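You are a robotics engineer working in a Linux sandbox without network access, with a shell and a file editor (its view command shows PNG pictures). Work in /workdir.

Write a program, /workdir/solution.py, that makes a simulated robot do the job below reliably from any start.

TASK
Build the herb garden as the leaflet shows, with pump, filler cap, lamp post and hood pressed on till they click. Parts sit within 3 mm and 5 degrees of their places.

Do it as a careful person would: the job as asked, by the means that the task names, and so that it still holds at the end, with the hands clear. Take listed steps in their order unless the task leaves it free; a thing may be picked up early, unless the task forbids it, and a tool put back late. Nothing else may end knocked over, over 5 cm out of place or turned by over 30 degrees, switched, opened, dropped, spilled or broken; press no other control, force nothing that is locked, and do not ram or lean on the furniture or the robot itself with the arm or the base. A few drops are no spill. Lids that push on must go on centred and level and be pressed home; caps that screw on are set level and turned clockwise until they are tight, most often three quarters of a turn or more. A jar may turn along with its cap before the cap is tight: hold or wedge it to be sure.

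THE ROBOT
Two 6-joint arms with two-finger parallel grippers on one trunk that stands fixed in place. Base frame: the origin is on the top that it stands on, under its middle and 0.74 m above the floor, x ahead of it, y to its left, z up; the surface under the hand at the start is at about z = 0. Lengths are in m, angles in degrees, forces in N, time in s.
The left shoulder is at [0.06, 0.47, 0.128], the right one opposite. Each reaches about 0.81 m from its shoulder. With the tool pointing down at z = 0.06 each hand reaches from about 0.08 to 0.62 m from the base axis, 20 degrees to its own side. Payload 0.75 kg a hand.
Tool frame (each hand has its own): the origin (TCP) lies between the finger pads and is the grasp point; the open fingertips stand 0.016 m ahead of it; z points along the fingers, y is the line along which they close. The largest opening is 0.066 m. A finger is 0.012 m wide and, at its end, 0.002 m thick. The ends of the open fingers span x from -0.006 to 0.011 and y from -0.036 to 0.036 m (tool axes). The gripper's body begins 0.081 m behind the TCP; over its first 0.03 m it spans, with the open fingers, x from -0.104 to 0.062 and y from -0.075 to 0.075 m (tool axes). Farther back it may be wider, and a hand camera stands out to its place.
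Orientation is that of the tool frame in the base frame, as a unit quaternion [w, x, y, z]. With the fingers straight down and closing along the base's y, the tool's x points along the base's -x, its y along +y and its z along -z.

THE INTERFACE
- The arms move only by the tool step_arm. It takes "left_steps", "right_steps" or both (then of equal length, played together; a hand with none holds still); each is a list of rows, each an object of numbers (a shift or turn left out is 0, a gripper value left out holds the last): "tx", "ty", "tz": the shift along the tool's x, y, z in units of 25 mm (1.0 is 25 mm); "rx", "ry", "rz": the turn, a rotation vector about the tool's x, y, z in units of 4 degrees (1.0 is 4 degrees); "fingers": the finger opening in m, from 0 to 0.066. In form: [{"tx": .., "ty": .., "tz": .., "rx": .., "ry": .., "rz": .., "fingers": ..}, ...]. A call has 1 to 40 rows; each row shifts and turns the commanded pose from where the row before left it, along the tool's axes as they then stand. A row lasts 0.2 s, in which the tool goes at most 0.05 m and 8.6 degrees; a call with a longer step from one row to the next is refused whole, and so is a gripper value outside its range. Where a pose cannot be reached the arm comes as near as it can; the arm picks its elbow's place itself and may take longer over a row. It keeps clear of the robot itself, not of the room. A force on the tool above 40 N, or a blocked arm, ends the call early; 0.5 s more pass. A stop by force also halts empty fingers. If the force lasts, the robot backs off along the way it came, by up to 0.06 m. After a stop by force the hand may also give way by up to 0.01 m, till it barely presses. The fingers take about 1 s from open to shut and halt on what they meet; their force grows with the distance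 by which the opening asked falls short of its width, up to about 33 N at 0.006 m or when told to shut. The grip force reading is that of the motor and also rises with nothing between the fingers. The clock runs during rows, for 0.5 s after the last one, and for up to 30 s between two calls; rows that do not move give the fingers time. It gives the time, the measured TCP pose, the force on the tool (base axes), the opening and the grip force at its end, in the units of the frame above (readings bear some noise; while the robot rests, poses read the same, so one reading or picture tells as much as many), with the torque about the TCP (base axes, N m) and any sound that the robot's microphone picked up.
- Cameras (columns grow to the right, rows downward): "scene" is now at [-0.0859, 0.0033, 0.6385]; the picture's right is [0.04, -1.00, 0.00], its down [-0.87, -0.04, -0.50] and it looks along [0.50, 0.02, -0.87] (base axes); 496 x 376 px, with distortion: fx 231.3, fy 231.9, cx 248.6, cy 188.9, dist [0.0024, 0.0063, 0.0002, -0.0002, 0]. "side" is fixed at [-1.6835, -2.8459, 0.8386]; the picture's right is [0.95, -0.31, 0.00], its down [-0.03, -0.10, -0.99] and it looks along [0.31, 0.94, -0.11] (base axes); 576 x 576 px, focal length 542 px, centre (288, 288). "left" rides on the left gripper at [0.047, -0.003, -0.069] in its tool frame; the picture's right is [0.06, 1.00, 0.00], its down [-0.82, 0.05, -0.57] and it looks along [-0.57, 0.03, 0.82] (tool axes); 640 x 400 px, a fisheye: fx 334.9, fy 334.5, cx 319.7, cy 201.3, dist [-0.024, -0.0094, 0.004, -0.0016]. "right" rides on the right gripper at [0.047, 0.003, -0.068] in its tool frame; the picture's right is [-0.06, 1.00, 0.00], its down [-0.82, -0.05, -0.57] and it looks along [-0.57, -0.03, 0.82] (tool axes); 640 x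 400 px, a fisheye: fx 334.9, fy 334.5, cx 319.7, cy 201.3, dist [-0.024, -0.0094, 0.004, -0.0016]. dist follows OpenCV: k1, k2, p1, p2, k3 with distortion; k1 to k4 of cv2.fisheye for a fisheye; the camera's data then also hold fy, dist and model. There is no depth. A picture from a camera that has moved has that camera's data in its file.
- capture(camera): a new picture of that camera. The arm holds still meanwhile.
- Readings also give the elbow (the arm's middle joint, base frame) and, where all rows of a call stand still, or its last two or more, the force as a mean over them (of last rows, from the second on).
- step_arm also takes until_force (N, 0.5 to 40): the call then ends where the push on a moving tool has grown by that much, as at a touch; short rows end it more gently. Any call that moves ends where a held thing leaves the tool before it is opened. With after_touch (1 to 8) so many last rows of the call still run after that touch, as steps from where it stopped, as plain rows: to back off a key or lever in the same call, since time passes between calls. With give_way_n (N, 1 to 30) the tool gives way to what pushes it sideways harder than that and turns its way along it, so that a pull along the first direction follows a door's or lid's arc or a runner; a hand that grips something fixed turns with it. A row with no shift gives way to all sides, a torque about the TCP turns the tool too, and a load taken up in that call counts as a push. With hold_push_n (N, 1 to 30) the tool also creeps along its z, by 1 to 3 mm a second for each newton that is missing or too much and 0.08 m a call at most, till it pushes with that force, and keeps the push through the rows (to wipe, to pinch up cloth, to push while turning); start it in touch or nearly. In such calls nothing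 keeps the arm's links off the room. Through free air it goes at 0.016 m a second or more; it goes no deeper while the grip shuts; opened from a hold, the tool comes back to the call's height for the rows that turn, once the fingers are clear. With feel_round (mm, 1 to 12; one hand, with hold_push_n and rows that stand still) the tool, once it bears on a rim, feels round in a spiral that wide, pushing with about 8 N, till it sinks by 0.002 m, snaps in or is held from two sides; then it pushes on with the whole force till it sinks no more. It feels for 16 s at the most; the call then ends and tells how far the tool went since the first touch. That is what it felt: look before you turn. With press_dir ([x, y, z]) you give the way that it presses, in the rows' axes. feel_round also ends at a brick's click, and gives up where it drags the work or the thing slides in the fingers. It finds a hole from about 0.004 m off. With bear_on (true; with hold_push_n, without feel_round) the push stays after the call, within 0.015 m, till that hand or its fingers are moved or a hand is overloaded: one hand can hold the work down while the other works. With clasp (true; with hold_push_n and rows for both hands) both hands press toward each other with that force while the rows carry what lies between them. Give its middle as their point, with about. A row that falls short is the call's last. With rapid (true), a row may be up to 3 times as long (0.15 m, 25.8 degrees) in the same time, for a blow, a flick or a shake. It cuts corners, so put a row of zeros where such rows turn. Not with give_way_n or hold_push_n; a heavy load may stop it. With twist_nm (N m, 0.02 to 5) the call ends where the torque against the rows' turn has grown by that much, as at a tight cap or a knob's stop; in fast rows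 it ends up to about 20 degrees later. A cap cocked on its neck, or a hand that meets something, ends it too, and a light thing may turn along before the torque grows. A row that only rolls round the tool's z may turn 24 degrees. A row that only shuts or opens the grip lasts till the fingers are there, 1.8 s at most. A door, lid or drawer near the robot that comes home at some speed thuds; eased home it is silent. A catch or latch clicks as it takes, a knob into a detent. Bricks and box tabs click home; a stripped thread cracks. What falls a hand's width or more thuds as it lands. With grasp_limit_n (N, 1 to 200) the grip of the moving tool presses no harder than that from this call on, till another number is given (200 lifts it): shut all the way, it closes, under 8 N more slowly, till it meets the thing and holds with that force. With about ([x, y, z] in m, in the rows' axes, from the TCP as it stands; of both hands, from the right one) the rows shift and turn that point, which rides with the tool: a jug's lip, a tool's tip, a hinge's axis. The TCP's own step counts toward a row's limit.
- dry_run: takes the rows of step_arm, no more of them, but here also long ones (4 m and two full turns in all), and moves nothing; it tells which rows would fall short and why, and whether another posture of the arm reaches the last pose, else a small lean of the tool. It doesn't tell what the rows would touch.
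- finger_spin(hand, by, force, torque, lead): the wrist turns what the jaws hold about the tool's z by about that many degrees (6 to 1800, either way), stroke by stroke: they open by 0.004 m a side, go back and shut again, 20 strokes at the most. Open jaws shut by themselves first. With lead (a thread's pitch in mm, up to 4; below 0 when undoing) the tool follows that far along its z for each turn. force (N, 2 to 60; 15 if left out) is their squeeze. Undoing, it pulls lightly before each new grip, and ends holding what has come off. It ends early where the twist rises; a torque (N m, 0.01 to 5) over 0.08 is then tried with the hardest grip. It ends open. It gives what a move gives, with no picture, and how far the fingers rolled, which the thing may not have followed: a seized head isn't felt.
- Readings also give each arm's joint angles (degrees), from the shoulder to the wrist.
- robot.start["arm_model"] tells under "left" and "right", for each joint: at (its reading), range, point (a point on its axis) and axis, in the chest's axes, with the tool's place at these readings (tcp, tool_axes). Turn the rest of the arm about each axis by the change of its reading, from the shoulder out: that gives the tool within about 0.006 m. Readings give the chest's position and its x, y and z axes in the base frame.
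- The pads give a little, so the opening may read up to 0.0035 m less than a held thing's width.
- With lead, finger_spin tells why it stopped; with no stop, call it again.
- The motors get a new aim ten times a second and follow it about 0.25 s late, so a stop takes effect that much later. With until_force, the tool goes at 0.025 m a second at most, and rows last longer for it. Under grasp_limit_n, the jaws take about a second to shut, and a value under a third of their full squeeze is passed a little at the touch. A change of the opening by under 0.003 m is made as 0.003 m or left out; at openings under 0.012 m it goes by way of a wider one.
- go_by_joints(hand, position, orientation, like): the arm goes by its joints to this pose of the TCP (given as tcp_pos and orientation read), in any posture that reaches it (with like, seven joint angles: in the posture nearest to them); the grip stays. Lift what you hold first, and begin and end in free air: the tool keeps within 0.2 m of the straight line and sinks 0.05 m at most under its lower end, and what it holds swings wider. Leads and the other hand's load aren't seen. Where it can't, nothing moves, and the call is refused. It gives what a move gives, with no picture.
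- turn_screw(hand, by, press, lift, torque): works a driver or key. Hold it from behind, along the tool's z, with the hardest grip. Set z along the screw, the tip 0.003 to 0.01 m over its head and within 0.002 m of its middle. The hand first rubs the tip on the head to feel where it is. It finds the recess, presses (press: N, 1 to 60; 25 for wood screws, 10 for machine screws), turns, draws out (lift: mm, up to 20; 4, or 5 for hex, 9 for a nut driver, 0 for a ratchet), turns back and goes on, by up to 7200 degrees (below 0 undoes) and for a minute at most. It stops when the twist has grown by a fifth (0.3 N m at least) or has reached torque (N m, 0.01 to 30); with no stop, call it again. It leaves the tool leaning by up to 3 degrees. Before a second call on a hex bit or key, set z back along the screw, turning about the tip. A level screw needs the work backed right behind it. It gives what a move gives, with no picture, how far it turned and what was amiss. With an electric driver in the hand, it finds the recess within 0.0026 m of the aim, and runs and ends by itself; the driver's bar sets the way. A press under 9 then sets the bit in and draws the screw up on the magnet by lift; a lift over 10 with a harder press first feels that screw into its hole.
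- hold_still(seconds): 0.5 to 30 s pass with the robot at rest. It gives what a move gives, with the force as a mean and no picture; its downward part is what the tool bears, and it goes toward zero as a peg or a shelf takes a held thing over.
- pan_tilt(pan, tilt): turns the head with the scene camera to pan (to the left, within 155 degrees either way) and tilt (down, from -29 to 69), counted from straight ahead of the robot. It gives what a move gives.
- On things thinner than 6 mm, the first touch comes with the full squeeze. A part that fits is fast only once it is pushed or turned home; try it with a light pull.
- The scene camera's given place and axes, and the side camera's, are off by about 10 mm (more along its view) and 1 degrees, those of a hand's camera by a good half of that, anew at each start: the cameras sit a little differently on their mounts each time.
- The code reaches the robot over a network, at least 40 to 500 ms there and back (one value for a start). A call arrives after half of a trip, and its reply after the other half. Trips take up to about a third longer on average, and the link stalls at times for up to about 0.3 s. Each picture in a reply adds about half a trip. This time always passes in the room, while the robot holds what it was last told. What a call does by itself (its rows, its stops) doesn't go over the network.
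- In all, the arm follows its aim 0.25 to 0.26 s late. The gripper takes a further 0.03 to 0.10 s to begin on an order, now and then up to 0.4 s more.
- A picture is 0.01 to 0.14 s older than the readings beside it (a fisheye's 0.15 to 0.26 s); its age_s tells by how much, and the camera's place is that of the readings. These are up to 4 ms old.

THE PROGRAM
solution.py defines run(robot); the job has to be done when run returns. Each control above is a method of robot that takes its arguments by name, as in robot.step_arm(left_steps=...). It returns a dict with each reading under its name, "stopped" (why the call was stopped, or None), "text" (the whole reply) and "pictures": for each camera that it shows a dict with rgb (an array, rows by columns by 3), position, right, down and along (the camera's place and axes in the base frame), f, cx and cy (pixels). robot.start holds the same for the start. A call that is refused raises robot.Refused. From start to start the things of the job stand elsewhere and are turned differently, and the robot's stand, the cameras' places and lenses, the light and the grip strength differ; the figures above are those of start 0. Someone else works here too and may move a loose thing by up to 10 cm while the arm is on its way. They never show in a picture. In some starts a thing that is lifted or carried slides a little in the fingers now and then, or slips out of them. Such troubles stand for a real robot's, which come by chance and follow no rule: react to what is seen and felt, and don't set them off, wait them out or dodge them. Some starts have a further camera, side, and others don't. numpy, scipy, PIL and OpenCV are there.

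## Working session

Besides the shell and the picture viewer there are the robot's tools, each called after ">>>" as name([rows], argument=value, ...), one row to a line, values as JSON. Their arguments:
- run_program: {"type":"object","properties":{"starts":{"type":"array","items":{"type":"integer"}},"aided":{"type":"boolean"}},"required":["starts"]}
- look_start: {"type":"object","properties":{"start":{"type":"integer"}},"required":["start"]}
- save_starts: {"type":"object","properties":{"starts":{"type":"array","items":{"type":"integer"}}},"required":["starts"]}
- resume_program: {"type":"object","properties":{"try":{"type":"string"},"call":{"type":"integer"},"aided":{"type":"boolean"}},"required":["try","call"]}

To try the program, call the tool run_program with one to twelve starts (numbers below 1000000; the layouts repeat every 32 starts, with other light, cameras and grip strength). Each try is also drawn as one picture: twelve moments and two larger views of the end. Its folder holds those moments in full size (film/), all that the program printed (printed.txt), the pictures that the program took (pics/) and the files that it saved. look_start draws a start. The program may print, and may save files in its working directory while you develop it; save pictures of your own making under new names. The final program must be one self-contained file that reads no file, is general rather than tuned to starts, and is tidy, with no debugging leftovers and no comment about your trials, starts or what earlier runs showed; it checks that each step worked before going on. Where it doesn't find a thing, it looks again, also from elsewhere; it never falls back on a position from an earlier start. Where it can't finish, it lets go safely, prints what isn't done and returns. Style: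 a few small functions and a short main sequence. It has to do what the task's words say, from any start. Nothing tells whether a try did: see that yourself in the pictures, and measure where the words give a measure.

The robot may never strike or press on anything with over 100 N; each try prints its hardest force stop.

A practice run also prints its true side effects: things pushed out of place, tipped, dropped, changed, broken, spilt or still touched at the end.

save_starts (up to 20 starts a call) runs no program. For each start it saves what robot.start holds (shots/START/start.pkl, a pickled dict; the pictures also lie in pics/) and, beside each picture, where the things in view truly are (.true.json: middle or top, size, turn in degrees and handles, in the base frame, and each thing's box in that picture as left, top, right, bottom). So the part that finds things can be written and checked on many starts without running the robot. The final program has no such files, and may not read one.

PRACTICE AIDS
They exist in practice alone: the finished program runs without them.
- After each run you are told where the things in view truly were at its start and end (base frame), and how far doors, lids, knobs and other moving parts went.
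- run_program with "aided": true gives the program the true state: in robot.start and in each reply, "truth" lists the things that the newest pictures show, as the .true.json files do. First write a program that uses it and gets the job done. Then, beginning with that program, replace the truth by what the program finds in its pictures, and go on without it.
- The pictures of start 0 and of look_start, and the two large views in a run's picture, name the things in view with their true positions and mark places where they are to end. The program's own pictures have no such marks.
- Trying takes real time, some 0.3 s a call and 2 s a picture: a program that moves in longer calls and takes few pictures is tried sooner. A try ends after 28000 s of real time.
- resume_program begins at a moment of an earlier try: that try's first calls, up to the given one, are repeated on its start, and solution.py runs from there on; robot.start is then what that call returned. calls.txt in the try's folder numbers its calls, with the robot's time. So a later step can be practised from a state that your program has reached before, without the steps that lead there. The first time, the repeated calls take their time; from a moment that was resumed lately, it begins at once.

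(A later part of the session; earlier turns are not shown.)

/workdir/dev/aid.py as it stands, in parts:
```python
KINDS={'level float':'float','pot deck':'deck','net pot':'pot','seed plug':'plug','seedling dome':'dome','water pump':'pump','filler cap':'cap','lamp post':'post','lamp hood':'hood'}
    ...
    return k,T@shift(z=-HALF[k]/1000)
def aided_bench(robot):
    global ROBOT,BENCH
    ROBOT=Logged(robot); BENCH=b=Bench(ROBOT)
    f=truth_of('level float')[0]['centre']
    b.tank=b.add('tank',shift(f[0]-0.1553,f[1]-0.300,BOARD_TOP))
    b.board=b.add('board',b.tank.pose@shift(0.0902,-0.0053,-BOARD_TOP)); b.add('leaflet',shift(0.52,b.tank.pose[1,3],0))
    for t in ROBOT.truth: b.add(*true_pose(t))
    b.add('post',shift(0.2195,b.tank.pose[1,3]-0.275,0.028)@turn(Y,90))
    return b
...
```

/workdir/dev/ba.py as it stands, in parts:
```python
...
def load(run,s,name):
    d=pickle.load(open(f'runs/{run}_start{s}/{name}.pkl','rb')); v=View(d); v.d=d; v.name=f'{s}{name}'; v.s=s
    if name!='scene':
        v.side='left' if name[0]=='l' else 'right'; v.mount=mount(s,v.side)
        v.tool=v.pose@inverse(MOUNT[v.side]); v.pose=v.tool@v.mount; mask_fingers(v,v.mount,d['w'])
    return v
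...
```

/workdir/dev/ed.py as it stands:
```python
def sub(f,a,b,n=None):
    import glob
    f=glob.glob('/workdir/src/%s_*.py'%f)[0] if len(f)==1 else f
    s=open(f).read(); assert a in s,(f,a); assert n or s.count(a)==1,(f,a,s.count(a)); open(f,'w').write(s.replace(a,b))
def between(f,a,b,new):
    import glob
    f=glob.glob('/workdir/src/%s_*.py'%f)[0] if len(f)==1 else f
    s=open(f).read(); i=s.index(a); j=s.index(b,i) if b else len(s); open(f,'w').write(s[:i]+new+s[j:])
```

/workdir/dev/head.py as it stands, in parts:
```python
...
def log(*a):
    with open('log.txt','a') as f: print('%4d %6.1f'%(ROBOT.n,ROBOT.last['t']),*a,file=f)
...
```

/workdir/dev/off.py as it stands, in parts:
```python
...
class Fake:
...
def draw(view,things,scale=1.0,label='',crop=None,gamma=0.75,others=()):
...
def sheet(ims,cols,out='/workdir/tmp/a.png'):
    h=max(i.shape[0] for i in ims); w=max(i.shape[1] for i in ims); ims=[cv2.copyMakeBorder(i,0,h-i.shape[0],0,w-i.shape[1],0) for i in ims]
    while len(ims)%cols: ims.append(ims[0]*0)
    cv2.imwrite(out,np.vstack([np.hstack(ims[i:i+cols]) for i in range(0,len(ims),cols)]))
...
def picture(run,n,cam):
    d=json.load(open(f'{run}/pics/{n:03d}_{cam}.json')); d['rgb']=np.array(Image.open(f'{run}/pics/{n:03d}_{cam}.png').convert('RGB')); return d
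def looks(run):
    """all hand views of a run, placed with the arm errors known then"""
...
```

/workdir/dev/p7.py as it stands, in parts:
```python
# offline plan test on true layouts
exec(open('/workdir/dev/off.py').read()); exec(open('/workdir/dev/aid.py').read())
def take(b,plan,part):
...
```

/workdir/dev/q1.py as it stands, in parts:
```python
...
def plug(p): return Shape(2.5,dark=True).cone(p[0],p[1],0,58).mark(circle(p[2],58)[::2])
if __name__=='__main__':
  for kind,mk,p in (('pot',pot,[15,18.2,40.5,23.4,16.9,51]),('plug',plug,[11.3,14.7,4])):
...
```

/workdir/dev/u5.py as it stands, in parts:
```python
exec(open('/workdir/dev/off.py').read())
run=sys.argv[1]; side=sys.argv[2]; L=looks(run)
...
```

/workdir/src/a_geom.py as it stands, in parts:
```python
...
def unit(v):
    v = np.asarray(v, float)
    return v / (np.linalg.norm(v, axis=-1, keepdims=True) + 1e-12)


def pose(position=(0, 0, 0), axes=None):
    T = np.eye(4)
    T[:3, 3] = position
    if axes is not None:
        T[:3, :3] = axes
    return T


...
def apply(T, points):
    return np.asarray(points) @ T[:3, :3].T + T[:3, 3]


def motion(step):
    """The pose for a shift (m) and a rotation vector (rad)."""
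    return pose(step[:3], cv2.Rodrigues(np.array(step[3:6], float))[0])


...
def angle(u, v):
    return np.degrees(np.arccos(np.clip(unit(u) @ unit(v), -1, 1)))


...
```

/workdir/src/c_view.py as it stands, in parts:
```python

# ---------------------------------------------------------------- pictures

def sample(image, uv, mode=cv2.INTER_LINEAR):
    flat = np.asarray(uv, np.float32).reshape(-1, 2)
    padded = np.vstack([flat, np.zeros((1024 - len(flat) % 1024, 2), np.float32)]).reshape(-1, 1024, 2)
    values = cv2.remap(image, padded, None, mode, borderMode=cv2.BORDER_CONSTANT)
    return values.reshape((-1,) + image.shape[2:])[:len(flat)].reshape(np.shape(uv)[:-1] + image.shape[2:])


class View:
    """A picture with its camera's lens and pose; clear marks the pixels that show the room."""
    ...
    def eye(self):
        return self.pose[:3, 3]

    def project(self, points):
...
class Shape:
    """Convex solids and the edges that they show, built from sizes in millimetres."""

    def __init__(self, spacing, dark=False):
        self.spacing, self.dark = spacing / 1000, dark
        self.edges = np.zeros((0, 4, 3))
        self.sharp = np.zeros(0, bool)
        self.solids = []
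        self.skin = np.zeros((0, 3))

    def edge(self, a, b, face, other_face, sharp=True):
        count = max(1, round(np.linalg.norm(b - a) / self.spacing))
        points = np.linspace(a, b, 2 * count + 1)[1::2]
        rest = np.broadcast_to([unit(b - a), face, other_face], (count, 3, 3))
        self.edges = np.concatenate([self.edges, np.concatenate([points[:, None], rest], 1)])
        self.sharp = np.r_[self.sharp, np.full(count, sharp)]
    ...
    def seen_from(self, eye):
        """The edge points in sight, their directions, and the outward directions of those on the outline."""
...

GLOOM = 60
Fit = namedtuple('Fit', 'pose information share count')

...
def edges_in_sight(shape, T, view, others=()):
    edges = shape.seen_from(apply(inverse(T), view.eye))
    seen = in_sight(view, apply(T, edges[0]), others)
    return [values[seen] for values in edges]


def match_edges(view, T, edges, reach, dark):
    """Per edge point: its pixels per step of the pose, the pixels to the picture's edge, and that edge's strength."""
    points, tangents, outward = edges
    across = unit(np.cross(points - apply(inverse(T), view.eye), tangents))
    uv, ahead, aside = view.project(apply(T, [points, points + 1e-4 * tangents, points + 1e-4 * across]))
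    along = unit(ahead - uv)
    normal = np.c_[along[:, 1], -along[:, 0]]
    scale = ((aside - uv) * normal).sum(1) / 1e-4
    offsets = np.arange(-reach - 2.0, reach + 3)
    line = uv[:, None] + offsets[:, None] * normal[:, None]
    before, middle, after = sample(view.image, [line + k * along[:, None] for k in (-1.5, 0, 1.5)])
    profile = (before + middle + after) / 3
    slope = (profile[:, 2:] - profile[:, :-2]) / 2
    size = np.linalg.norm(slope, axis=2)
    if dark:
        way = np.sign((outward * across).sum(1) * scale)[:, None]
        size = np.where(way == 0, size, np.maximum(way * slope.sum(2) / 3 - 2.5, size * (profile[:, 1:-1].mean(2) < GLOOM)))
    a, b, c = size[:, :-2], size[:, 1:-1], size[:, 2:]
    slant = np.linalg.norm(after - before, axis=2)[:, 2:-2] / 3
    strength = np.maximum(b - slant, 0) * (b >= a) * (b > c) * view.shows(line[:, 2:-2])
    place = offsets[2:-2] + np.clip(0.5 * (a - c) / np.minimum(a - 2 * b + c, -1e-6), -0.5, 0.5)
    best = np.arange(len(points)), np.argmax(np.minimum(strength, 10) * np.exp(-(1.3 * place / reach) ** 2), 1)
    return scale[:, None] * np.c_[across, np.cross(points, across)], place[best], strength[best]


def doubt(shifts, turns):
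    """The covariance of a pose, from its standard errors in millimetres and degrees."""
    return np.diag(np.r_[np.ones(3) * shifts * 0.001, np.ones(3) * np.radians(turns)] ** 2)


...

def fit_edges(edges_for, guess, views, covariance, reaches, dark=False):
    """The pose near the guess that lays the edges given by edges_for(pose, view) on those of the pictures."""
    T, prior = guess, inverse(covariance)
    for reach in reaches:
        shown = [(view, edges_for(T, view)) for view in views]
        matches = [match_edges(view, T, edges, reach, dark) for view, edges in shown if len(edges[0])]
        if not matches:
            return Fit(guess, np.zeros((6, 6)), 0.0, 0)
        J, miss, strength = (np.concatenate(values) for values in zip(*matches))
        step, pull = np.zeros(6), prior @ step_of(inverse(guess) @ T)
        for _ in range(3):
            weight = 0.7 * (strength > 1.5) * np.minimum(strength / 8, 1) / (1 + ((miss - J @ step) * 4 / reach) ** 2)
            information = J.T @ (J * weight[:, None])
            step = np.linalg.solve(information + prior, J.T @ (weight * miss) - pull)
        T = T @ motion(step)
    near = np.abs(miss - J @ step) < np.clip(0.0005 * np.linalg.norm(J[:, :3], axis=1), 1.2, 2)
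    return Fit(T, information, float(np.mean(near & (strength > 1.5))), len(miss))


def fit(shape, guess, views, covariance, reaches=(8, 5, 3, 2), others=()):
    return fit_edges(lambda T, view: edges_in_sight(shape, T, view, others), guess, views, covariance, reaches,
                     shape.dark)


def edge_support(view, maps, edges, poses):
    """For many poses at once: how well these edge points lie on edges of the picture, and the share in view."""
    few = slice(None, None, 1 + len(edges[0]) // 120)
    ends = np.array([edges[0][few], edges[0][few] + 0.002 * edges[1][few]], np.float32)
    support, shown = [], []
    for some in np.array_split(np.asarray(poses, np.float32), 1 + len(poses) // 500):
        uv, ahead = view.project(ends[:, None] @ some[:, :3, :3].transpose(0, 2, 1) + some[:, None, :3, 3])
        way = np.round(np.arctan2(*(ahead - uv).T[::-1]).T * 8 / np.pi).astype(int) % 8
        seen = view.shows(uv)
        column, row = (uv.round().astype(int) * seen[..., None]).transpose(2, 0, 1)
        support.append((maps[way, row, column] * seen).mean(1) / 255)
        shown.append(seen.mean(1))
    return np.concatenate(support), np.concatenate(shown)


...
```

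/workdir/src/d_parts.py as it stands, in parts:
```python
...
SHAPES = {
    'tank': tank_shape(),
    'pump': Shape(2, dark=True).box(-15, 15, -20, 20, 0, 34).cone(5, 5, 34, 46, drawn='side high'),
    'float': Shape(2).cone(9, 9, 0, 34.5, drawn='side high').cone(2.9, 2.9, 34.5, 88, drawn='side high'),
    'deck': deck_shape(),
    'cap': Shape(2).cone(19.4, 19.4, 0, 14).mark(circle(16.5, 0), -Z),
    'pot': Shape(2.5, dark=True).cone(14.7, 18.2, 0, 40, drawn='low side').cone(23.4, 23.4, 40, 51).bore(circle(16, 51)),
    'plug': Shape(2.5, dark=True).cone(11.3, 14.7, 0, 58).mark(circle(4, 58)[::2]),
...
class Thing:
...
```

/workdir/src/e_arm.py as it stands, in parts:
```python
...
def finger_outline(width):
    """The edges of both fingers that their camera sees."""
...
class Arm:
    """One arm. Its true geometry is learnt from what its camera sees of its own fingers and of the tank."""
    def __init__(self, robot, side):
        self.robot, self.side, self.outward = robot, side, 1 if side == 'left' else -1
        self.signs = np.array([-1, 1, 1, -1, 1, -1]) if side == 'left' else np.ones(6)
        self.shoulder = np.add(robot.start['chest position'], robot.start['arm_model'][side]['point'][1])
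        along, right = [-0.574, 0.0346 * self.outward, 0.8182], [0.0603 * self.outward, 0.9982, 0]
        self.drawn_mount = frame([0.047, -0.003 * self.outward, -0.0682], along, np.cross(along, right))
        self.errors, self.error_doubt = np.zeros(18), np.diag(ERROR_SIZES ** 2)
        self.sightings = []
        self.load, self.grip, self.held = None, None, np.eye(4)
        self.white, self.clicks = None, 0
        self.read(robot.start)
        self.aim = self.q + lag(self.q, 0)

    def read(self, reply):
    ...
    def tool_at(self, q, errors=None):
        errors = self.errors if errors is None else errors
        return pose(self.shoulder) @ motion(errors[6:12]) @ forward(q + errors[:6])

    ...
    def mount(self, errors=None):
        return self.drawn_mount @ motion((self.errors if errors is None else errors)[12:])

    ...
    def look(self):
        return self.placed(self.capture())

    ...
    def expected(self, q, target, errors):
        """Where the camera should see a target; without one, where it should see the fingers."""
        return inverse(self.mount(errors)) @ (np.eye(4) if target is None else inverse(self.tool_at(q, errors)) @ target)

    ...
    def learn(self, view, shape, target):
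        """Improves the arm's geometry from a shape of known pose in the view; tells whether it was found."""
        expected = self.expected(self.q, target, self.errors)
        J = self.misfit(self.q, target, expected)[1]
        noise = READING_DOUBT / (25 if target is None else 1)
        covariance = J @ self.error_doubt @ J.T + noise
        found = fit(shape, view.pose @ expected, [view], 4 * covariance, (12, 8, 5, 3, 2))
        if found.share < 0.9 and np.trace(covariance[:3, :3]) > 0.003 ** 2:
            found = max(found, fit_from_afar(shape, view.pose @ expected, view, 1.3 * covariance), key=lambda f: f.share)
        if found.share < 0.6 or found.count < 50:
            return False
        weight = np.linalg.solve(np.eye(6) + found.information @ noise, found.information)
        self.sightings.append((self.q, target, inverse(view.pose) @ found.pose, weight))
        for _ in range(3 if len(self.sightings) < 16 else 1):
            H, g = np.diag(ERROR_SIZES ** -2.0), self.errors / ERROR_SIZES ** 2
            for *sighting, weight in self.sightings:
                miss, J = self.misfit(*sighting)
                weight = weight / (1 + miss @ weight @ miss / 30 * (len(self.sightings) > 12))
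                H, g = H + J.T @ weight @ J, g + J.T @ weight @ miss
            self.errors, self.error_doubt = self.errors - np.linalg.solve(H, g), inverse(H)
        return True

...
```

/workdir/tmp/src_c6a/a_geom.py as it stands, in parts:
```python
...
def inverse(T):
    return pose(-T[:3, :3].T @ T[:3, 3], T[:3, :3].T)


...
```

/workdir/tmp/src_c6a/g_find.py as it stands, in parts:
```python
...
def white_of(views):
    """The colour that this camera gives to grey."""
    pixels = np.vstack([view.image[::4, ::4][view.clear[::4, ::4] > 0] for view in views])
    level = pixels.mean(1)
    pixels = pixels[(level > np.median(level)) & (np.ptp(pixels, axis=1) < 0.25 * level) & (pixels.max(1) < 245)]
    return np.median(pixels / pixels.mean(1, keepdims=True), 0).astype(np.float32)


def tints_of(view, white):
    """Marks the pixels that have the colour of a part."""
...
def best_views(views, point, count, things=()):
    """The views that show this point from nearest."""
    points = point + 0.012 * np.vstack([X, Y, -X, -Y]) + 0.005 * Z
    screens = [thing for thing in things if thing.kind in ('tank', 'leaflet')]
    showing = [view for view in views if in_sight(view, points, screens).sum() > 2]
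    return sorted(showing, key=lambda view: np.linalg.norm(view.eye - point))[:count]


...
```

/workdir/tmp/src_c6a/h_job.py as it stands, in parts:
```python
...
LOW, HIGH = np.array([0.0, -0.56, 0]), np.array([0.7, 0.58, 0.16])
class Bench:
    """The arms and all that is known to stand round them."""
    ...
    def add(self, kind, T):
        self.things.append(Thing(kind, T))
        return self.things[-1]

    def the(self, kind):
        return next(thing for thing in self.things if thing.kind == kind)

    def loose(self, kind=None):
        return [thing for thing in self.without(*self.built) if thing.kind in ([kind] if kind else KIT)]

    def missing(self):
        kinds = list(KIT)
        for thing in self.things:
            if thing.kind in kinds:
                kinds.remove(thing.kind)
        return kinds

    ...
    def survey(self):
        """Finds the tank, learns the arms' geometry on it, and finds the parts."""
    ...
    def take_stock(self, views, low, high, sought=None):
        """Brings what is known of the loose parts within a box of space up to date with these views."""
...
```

View /workdir/tmp/a.png

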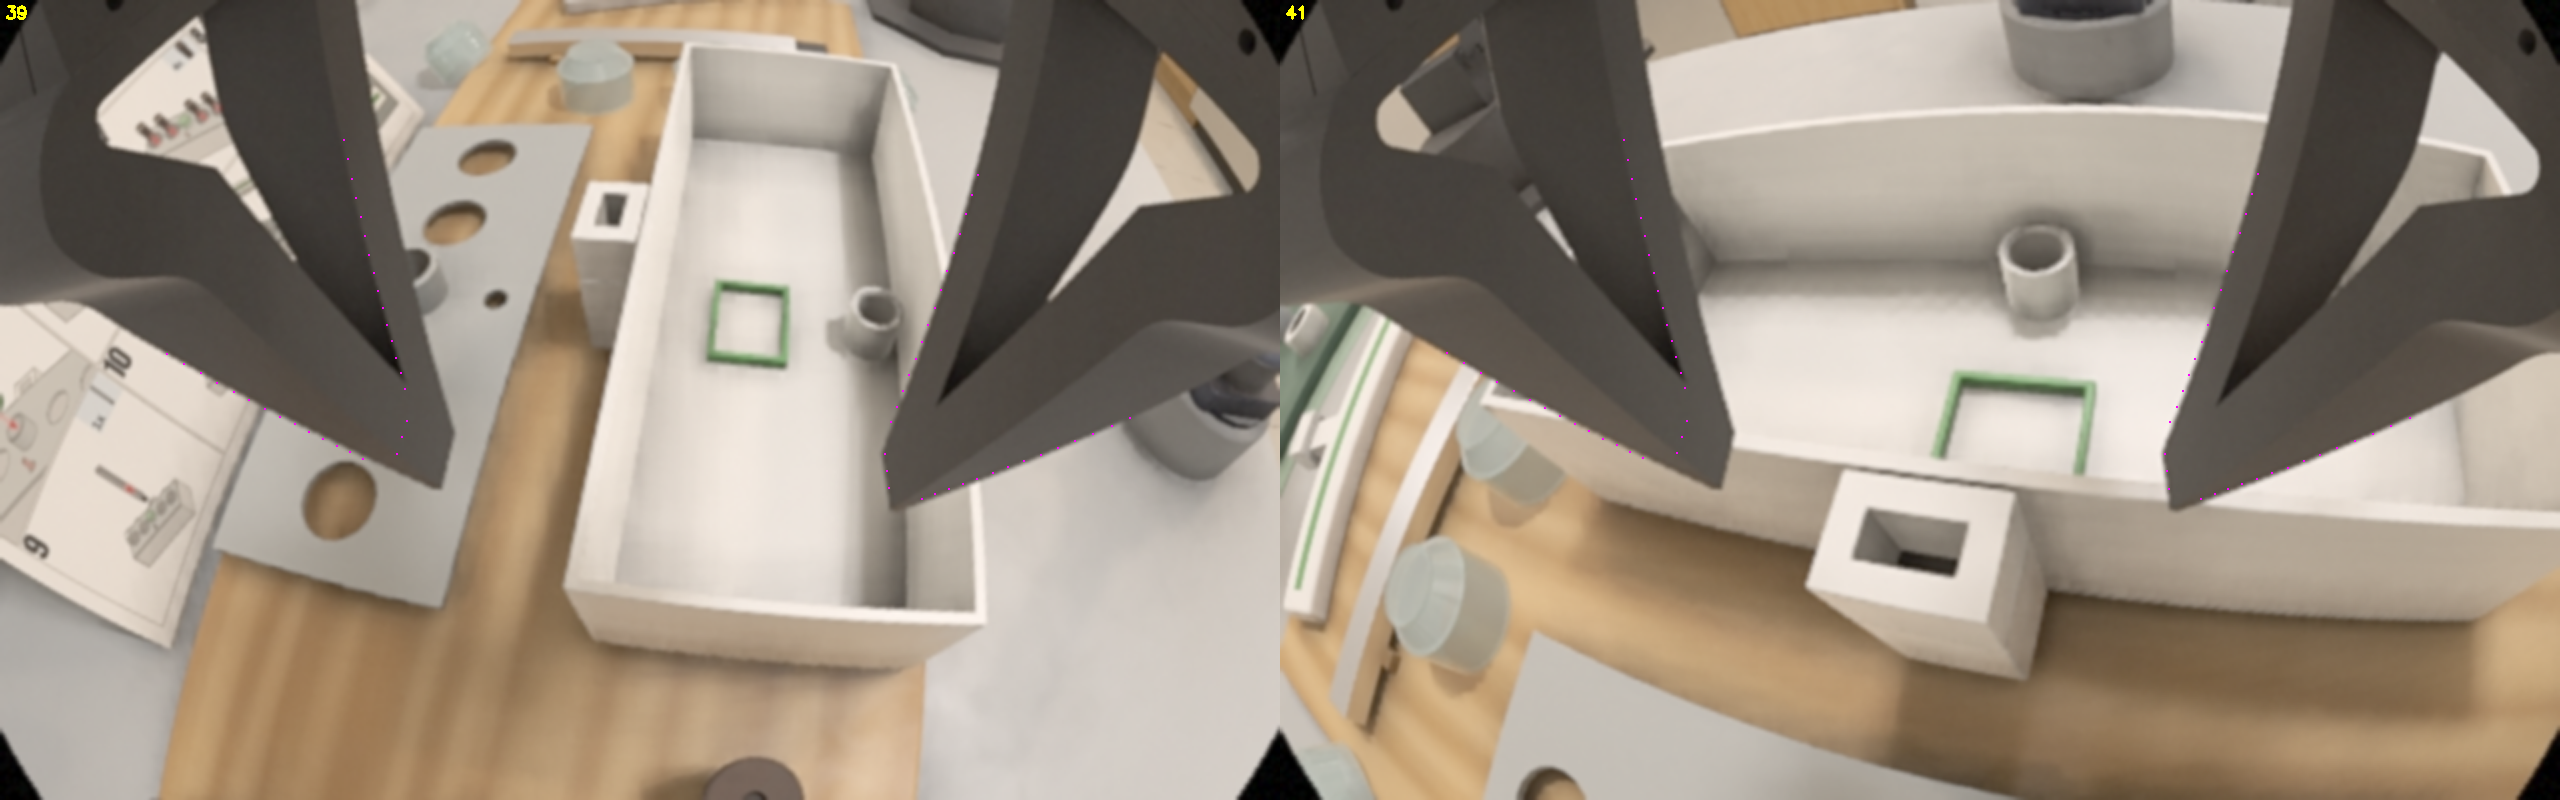

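```bash
cd /workdir; cat > /tmp/e.py <<'E'
exec(open('/workdir/dev/ed.py').read())
sub('c','''    """Convex solids and the edges that they show, built from sizes in millimetres."""

    def __init__(self, spacing, dark=False):
        self.spacing, self.dark = spacing / 1000, dark
''','''    """Convex solids and the edges that they show, built from sizes in millimetres.

    The outline of a dark shape has to be so much darker inside; in a gloom under that brightness any edge will do."""

    def __init__(self, spacing, dark=0, gloom=60):
        self.spacing, self.dark, self.gloom = spacing / 1000, dark, gloom
''')
sub('c','GLOOM = 60\n','')
sub('c','def match_edges(view, T, edges, reach, dark):','def match_edges(view, shape, T, edges, reach):')
sub('c','''    if dark:
''','''    if shape.dark:
''')
sub('c','''        size = np.where(way == 0, size, np.maximum(way * slope.sum(2) / 3 - 2.5, size * (profile[:, 1:-1].mean(2) < GLOOM)))
''','''        gloomy = profile[:, 1:-1].mean(2) < shape.gloom
        size = np.where(way == 0, size, np.maximum(way * slope.mean(2) - shape.dark, size * gloomy))
''')
between('c','def fit_edges(','        if not matches:','''def fit(shape, guess, views, covariance, reaches=(8, 5, 3, 2), others=()):
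    """The pose near the guess that lays the shape's edges on those of the pictures."""
    T, prior = guess, inverse(covariance)
    for reach in reaches:
        shown = [(view, edges_in_sight(shape, T, view, others)) for view in views]
        matches = [match_edges(view, shape, T, edges, reach) for view, edges in shown if len(edges[0])]
''')
between('c','def fit(shape, guess, views, covariance, reaches=(8, 5, 3, 2), others=()):\n    return fit_edges','def edge_support','')
sub('d','dark=True','dark=2.5',1)
sub('e','Shape(2.5, dark=True)','Shape(2.5, dark=5, gloom=0)')
sub('e','if found.share < 0.9 and np.trace','if found.share < 0.97 and np.trace')
E
python3 /tmp/e.py; cat > dev/u6.py <<'E'
exec(open('/workdir/dev/off.py').read())
def check(v,a,label):
    t=time.time(); f=a.learn(v,finger_outline(a.width),None)
    S=finger_outline(a.width); T=v.pose@a.expected(a.q,None,a.errors); r=fit(S,T,[v],doubt(.01,.001),(3,2))
    P,_,O=edges_in_sight(S,T,v); c=(sample(v.image,v.project(apply(T,P+0.0012*unit(O))))-sample(v.image,v.project(apply(T,P-0.0012*unit(O))))).mean(1)
    q=[np.median(x) for x in np.array_split(c,4)]
    return '%s %d %.2f c%3d %s %s %.1fs'%(label,f,r.share,min(q),np.round(a.errors[12:15]*1000),np.round(np.degrees(a.errors[15:]),1),time.time()-t),r.share,min(q)
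out=[]
for n in range(32):
    F=Fake(n)
    for side in('left','right'): out.append(check(View(F.start['pictures'][side]),Arm(F,side),'%d%s'%(n,side[0])))
for run in sorted(glob.glob('/workdir/runs/016*')):
    L=looks(run.split('/')[-1])
    for side in('left','right'):
        d=L[min(k for k in L if L[k]['side']==side)]; a=Arm(Fake(d['start']),side); a.q=d['q']; a.width=d['width']
        out.append(check(View(picture(d['run'],d['pic'],side)),a,'%d%s'%(d['start'],side[0])))
for o in sorted(out,key=lambda o:o[2])[:8]+sorted(out,key=lambda o:o[1])[:8]+out[-16:]: print(o[0])
E
python3 dev/u6.py
```

```text
15l 1 0.80 c -2 [5. 1. 8.] [-0.   0.2  0.1] 0.2s
24l 1 0.75 c 25 [ 2. -0.  3.] [-0.1  0.  -0.4] 0.1s
3l 1 0.86 c 25 [-1.  1.  7.] [-0.3  0.3 -0.4] 0.2s
27r 1 0.84 c 27 [  3.   3. -14.] [0.  0.1 0.1] 0.1s
17r 1 0.81 c 30 [-3.  3. -0.] [ 0.1 -0.1 -0.2] 0.1s
26l 1 0.81 c 30 [2. 3. 6.] [ 0.2 -0.   0.6] 0.1s
14l 1 0.92 c 32 [8. 3. 4.] [ 0.3  0.2 -0.4] 0.2s
10l 1 0.84 c 33 [7. 2. 1.] [0.2 0.2 0. ] 0.2s
18l 1 0.72 c 35 [ 0. -3.  1.] [-0.2  0.1  0.1] 0.1s
30l 1 0.72 c 42 [  4.   5. -11.] [ 0.1  0.2 -0.8] 0.1s
24l 1 0.75 c 25 [ 2. -0.  3.] [-0.1  0.  -0.4] 0.1s
12l 1 0.77 c 35 [-0.  0. -7.] [-0.1 -0.   0.5] 0.2s
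17l 1 0.77 c 33 [ 1. -2. -1.] [-0.1  0.1 -0.1] 0.2s
4l 1 0.78 c 36 [ 3. -1. 12.] [-0.   0.2 -0.1] 0.1s
15l 1 0.80 c -2 [5. 1. 8.] [-0.   0.2  0.1] 0.2s
49l 1 0.80 c 76 [ 0. -3. -6.] [-0.   0.1 -0.1] 0.2s
32l 1 0.94 c 76 [-1.  2.  3.] [-0.   0.1  0. ] 0.3s
32r 1 0.97 c 89 [-0.  5. -3.] [-0.2 -0.3  0.3] 0.3s
36l 1 0.95 c 77 [ 1.  0. -4.] [-0.  -0.1  0.4] 0.3s
36r 1 0.97 c 64 [ 0.  4. 16.] [ 0.2  0.  -0.4] 0.3s
40l 1 0.89 c 64 [ 4. -5. -0.] [0.3 0.2 0.6] 0.3s
40r 1 0.91 c 81 [  0.  -0. -10.] [ 0. -0.  0.] 0.3s
42l 1 0.97 c 84 [ 1. -3.  3.] [-0.1  0.5  0.3] 0.2s
42r 1 0.95 c 68 [ 1. -3.  3.] [ 0.3 -0.1  0.1] 0.3s
49l 1 0.80 c 76 [ 0. -3. -6.] [-0.   0.1 -0.1] 0.2s
49r 1 0.92 c 84 [-6.  2. -3.] [-0.1 -0.1  0.4] 0.2s
52l 1 0.94 c 69 [ 4. -2. -2.] [0.  0.3 0.3] 0.2s
52r 1 0.95 c 73 [ 3.  1. 10.] [ 0.2 -0.1 -0.4] 0.2s
53l 1 0.89 c 78 [3. 7. 3.] [-0.4  0.3 -0. ] 0.2s
53r 1 0.95 c 86 [-1. -5. 11.] [ 0.1 -0.1 -0.1] 0.2s
60l 1 0.98 c 70 [-1. -0. -0.] [-0.2  0.3 -0.1] 0.0s
60r 1 0.84 c 51 [-3. -1.  4.] [ 0.1 -0.2  0.2] 0.2s
```

```bash
cd /workdir; cat > dev/v1.py <<'E'
# offline replay of the survey of logged runs; compares with the truth of the layout
exec(open('/workdir/dev/off.py').read())
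exec(open('/workdir/dev/aid.py').read().split('def aided_bench')[0])
def replay(run):
    L=looks(run); first=L[min(L)]; b=Bench(Fake(first['start']))
    ck=[int(l.split()[0]) for l in open(first['run']+'/log.txt') if 'CHECKPOINT s-1' in l or 'Traceback' in l][0]
    def above():
        for k,T in first['things']: b.add(k,T)
        b.built.append(b.the('tank'))
    def rnd(arm,look):
        views=[]
        for k,d in L.items():
            if k<=ck and d['side']==arm.side:
                arm.q,arm.width=d['q'],d['width']; arm.capture=lambda:View(picture(d['run'],d['pic'],d['side'])); views.append(look()); views[-1].n=k
        arm.white=white_of(views)
        for view in views: view.pose,view.tints=arm.tool_at(view.q)@arm.mount(),tints_of(view,arm.white)
        b.views=getattr(b,'views',[])+views
        return views
    b.look_from_above,b.look_round,b.park=above,rnd,lambda arm:None
    t=time.time(); b.survey(); b.took=time.time()-t
    return b,first['start']
def truth(start):
    T={}
    for f in glob.glob('/workdir/shots/%d/pics/*.true.json'%(start%32)):
        d=json.load(open(f))
        for t in (d['things'] if isinstance(d,dict) else d): T[(t['name'],tuple(t['centre']))]=t
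    return list(T.values())
if __name__=='__main__':
  for run in sys.argv[1:]:
    b,s=replay(run); tr=truth(s); E=[]
    for p in b.loose():
        c=[t for t in tr if KINDS.get(t['name'])==p.kind]
        if c:
            t=min(c,key=lambda t:np.linalg.norm(t['centre']-p.middle)); E.append((p.kind,(p.middle-t['centre'])*1000,angle(p.pose[:3,2],Z),t['tilt']))
    m=np.median([e[1] for e in E],0)
    print(run,'%.0fs'%b.took,'sightings',[sum(s[1] is not None for s in a.sightings) for a in b.arms],'missing',b.missing(),'offset',m,[(k,np.round(e-m),round(a),t) for k,e,a,t in E if np.linalg.norm(e-m)>3 or abs(a-abs(t))>6])
E
python3 dev/v1.py 016_start52 016_start32 016_start42 016_start60 2>&1 | tail -20
```

```text
    b,s=replay(run); tr=truth(s); E=[]
        ~~~~~~^^^^^
  File "/workdir/dev/v1.py", line 20, in replay
    t=time.time(); b.survey(); b.took=time.time()-t
                   ~~~~~~~~^^
  File "/workdir/src/h_job.py", line 124, in survey
    self.take_stock(views, LOW, HIGH - 0.05 * Z)
    ~~~~~~~~~~~~~~~^^^^^^^^^^^^^^^^^^^^^^^^^^^^^
  File "/workdir/src/h_job.py", line 138, in take_stock
    self.things += parts_in(views, self.things, self.missing(), np.maximum(low, LOW), np.minimum(high, HIGH))
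                   ~~~~~~~~^^^^^^^^^^^^^^^^^^^^^^^^^^^^^^^^^^^^^^^^^^^^^^^^^^^^^^^^^^^^^^^^^^^^^^^^^^^^^^^^^^
  File "/workdir/src/g_find.py", line 262, in parts_in
    part = post_at(spot, views, known)
  File "/workdir/src/g_find.py", line 219, in post_at
    found = search('post', groups, best_views(views, spot, 3, things), things, 15, 2, 2)[0]
            ~~~~~~^^^^^^^^^^^^^^^^^^^^^^^^^^^^^^^^^^^^^^^^^^^^^^^^^^^^^^^^^^^^^^^^^^^^^^
  File "/workdir/src/g_find.py", line 154, in search
    support, shown = np.sum([edge_support(view, edge_map, shape.seen_from(apply(back, view.eye)), poses)
    ^^^^^^^^^^^^^^
TypeError: cannot unpack non-iterable numpy.float64 object
```

```bash
cd /workdir; cat > /tmp/e.py <<'E'
exec(open('/workdir/dev/ed.py').read())
sub('g','''        support, shown = np.sum([edge_support(view, edge_map, shape.seen_from(apply(back, view.eye)), poses)
                                 for view, edge_map in zip(views, maps)], 0)
''','''        support, shown = sum((np.array(edge_support(view, edge_map, shape.seen_from(apply(back, view.eye)), poses))
                              for view, edge_map in zip(views, maps)), np.zeros((2, len(poses))))
''')
E
python3 /tmp/e.py; python3 dev/v1.py 016_start52 016_start32 016_start42 016_start60 2>&1 | tail -20
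```

```text
016_start52 29s sightings [13, 12] missing [] offset [-0.04  5.23 -0.56] [('cap', array([ 0.,  1., -0.]), 137, 45), ('dome', array([ -9.,  -3., -11.]), 154, 27), ('dome', array([-4., -2., -0.]), 1, 0), ('dome', array([-4.,  1.,  0.]), 1, 0), ('dome', array([-4., -0.,  0.]), 0, 0), ('pot', array([ 4.,  3., -3.]), 13, 0), ('plug', array([-106.,   49.,  -27.]), 68, 0)]
016_start32 34s sightings [10, 12] missing [] offset [-10.07   8.08  -0.59] [('plug', array([ 0., -4., 10.]), 107, 86), ('pot', array([-2., -0., -3.]), 178, 180)]
016_start42 36s sightings [10, 12] missing ['post'] offset [-0.93  5.55 -0.03] [('dome', array([ 7., -2., -1.]), 0, 0), ('dome', array([ 5.,  1., -0.]), 0, 0), ('dome', array([ 5., -1.,  0.]), 1, 0), ('dome', array([ 5., -2., -0.]), 0, 0)]
016_start60 41s sightings [12, 12] missing ['pump'] offset [-22.27   5.47   0.05] [('cap', array([0., 1., 1.]), 172, 180)]
```

```bash
cd /workdir; python3 - <<'E'
exec(open('/workdir/dev/ed.py').read())
between('/workdir/dev/v1.py','def truth(start):',"if __name__",'''def truth(run):
    T={}
    for k,d in looks(run).items():
        if k<70:
            for t in d['truth'] or []: T[(t['name'],tuple(np.round(t['centre'],2)))]=t
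    return list(T.values())
''')
sub('/workdir/dev/v1.py','truth(s)','truth(run)')
sub('/workdir/dev/v1.py','abs(a-abs(t))>6',"min(abs(a-abs(t)),abs(180-a-abs(t)) if k=='cap' and 0 else 99)>6")
E
(python3 dev/v1.py 016_start52 016_start32 016_start42 016_start60 > tmp/o1 2>&1 & python3 dev/v1.py 016_start36 016_start40 016_start49 016_start53 > tmp/o2 2>&1; wait); cat tmp/o1 tmp/o2
```

```text
016_start52 32s sightings [13, 12] missing [] offset [-0.04  5.23 -0.56] [('cap', array([ 0.,  1., -0.]), 137, 45), ('dome', array([ -9.,  -3., -11.]), 154, 27), ('dome', array([-4., -2., -0.]), 1, 0), ('dome', array([-4.,  1.,  0.]), 1, 0), ('dome', array([-4., -0.,  0.]), 0, 0), ('pot', array([ 4.,  3., -3.]), 13, 0), ('plug', array([-106.,   49.,  -27.]), 68, 0)]
016_start32 31s sightings [10, 12] missing [] offset [-10.07   8.08  -0.59] [('plug', array([ 0., -4., 10.]), 107, 86), ('pot', array([-2., -1., -3.]), 178, 180)]
016_start42 33s sightings [10, 12] missing ['post'] offset [-0.93  5.55 -0.03] [('dome', array([ 7., -2., -1.]), 0, 0), ('dome', array([ 5.,  1., -0.]), 0, 0), ('dome', array([ 5., -1.,  0.]), 1, 0), ('dome', array([ 5., -2., -0.]), 0, 0)]
016_start60 39s sightings [12, 12] missing ['pump'] offset [-22.29   5.47   0.05] [('cap', array([0., 1., 1.]), 172, 180)]
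016_start36 33s sightings [11, 11] missing [] offset [ 5.09 -6.49  0.02] []
016_start40 29s sightings [11, 13] missing [] offset [-11.25   7.54  -0.3 ] [('deck', array([ 4.,  1., -0.]), 0, 0), ('dome', array([7., 1., 0.]), 1, 0), ('dome', array([7., 0., 0.]), 0, 0), ('dome', array([ 7., -1.,  0.]), 0, 0), ('dome', array([ 6., -4., -0.]), 126, 126), ('plug', array([-3., -1.,  1.]), 88, 85), ('plug', array([-1., -3., -1.]), 86, 86), ('plug', array([-0., -3., -2.]), 86, 86)]
016_start49 27s sightings [11, 12] missing [] offset [23.64 12.64 -0.17] [('dome', array([ 3., -0., -1.]), 1, 0), ('dome', array([4., 0., 1.]), 1, 0), ('dome', array([ 3., -1.,  0.]), 0, 0), ('dome', array([ 3., -1.,  0.]), 1, 0), ('pot', array([-2., -2., -3.]), 177, 180)]
016_start53 27s sightings [10, 12] missing [] offset [ 7.59 21.1  -0.2 ] []
```

```bash
cd /workdir; cat > dev/v1.py <<'E'
# offline replay of the survey of logged runs; compares with the truth of the layout
exec(open('/workdir/dev/off.py').read())
exec(open('/workdir/dev/aid.py').read().split('def aided_bench')[0])
import os
def prepared(run):
    """bench and views just before take_stock (calibration cached in tmp/cal)"""
    L=looks(run); first=L[min(L)]; b=Bench(Fake(first['start'])); cache='/workdir/tmp/cal/%s.pkl'%run; os.makedirs('/workdir/tmp/cal',exist_ok=True)
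    ck=[int(l.split()[0]) for l in open(first['run']+'/log.txt') if 'CHECKPOINT s-1' in l or 'Traceback' in l][:1] or [80]
    old=pickle.load(open(cache,'rb')) if os.path.exists(cache) else None; b.views=[]
    def above():
        for k,T in first['things']: b.add(k,T)
        b.built.append(b.the('tank'))
    def rnd(arm,look):
        views=[]
        if old: arm.errors,arm.sightings=old[arm.side]; look=arm.look
        for k,d in L.items():
            if k<=ck[0] and d['side']==arm.side:
                arm.q,arm.width=d['q'],d['width']; arm.capture=lambda:View(picture(d['run'],d['pic'],d['side'])); views.append(look()); views[-1].n=k; views[-1].arm=arm
        arm.white=white_of(views)
        for view in views: view.pose,view.tints=arm.tool_at(view.q)@arm.mount(),tints_of(view,arm.white)
        b.views+=views
        return views
    b.look_from_above,b.look_round,b.park,b.take_stock=above,rnd,lambda arm:None,lambda *a:None
    b.survey(); del b.take_stock; pickle.dump({a.side:(a.errors,a.sightings) for a in b.arms},open(cache,'wb'))
    return b
def truth(run):
    T={}
    for k,d in looks(run).items():
        if k<70:
            for t in d['truth'] or []: T[(t['name'],tuple(np.round(t['centre'],2)))]=t
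    if not T:
        for f in glob.glob('/workdir/shots/%d/pics/*.true.json'%(int(run.split('start')[1])%32)):
            d=json.load(open(f))
            for t in (d['things'] if isinstance(d,dict) else d): T[(t['name'],tuple(t['centre']))]=t
    return [t for t in T.values() if t['name'] in KINDS]
def compare(b,tr):
    M=np.eye(4); ps=[p for p in b.loose() if any(KINDS[t['name']]==p.kind for t in tr)]
    for it in range(6):
        E=[min(((apply(M,t['centre']),t) for t in tr if KINDS[t['name']]==p.kind),key=lambda x:np.linalg.norm(x[0]-p.middle)) for p in ps]
        r=np.array([p.middle-c for p,(c,t) in zip(ps,E)]); w=1/(1+(np.linalg.norm(r-np.median(r,0)*(it==0),axis=1)/0.003)**2)
        J=np.array([np.c_[np.eye(3),np.cross(Z,c)] for c,t in E]); s=np.linalg.lstsq((J*w[:,None,None]).reshape(-1,4),(r*w[:,None]).ravel(),rcond=None)[0]; M=motion(np.r_[s[:3],0,0,s[3]])@M
    b.M=M
    return [(p.kind,np.round(p.middle*1000),np.round(e*1000),round(angle(p.pose[:3,2],Z)),t['tilt']) for p,e,(c,t) in zip(ps,r,E) if np.linalg.norm(e)>0.003 or min(abs(angle(p.pose[:3,2],Z)-abs(t['tilt'])),abs(180-angle(p.pose[:3,2],Z)-abs(t['tilt'])) if p.kind=='cap' else 99)>6]
if __name__=='__main__' and 'v1' in sys.argv[0]:
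  for run in sys.argv[1:]:
    b=prepared(run); t=time.time(); b.take_stock(b.views,LOW,HIGH-0.05*Z)
    print(run,'%.0fs'%(time.time()-t),'sightings',[sum(s[1] is not None for s in a.sightings) for a in b.arms],'missing',b.missing(),compare(b,truth(run)))
    pickle.dump([(t.kind,t.pose) for t in b.things if t.kind in SHAPES],open('/workdir/tmp/cal/%s.things'%run,'wb'))
E
cat > dev/va <<'E'
#!/bin/bash
# all survey sets, two processes
cd /workdir; export OMP_NUM_THREADS=1 OPENBLAS_NUM_THREADS=1; R=($(ls runs | grep -E "${1:-^016}")); A=(); B=(); for i in "${!R[@]}"; do if ((i%2)); then A+=(${R[$i]}); else B+=(${R[$i]}); fi; done
python3 dev/v1.py ${A[@]} > tmp/o1 2>&1 & python3 dev/v1.py ${B[@]} > tmp/o2 2>&1; wait; cat tmp/o1 tmp/o2 | sed 's/array//g; s/  */ /g; s/\. / /g;s/\.,/,/g'
E
chmod +x dev/va; dev/va
cat > dev/v2.py <<'E'
# v2.py run x y z(mm) [n] : crops round a point with the found things
exec(open('/workdir/dev/v1.py').read())
run=sys.argv[1]; b=prepared(run); ts=[Thing(k,T) for k,T in pickle.load(open('/workdir/tmp/cal/%s.things'%run,'rb')) if k not in('leaflet',)]; ims=[]
for spec in sys.argv[2:]:
  P=np.array(list(map(float,spec.split(','))))/1000
  for v in best_views(b.views,P,5,b.things):
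    u=v.project(P[None])[0]; im=draw(v,ts,2,gamma=.7,others=ts)[::-1,::-1]; im=cv2.copyMakeBorder(im,180,180,180,180,0)[int(2*u[1]):int(2*u[1])+360,int(2*u[0]):int(2*u[0])+360][::-1,::-1].copy(); cv2.putText(im,str(v.n),(5,18),0,0.55,(0,255,255),2); ims.append(im)
  while len(ims)%5: ims.append(ims[0]*0)
sheet(ims,5)
E
```

```text
016_start36 18s sightings [11, 11] missing [] []
016_start42 22s sightings [10, 12] missing ['post'] []
016_start52 22s sightings [13, 12] missing [] [('dome', ([ 514, -274, 18.]), ([ -5, -2, -11.]), 154, 27), ('pot', ([509, 350, 38.]), ([ 4, 4, -3.]), 13, 0), ('plug', ([315, 463, 17.]), ([-107, 50, -27.]), 68, 0)]
016_start60 32s sightings [12, 12] missing ['pump'] [('cap', ([528, 345, 8.]), ([0, 0, 1.]), 172, 180)]
016_start32 19s sightings [10, 12] missing [] [('plug', ([182, 466, 23.]), ([ 1, -4, 11.]), 107, 86), ('pot', ([ 82, 296, 23.]), ([-1, -1, -3.]), 178, 180)]
016_start40 17s sightings [11, 13] missing [] []
016_start49 20s sightings [11, 12] missing [] [('pot', ([113, 304, 23.]), ([-1, -0, -3.]), 177, 180)]
016_start53 18s sightings [10, 12] missing [] []
```

```bash
cd /workdir; python3 dev/v2.py 016_start52 514,-274,25 509,350,38 315,463,17 420,413,45; cp tmp/a.png tmp/b.png; python3 dev/v2.py 016_start32 182,466,20; cp tmp/a.png tmp/c.png; python3 - <<'E'
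import cv2,numpy as np
cv2.imwrite('/workdir/tmp/a.png',np.vstack([cv2.imread('/workdir/tmp/b.png'),cv2.imread('/workdir/tmp/c.png')]))
E
```

```text
(no output)
```

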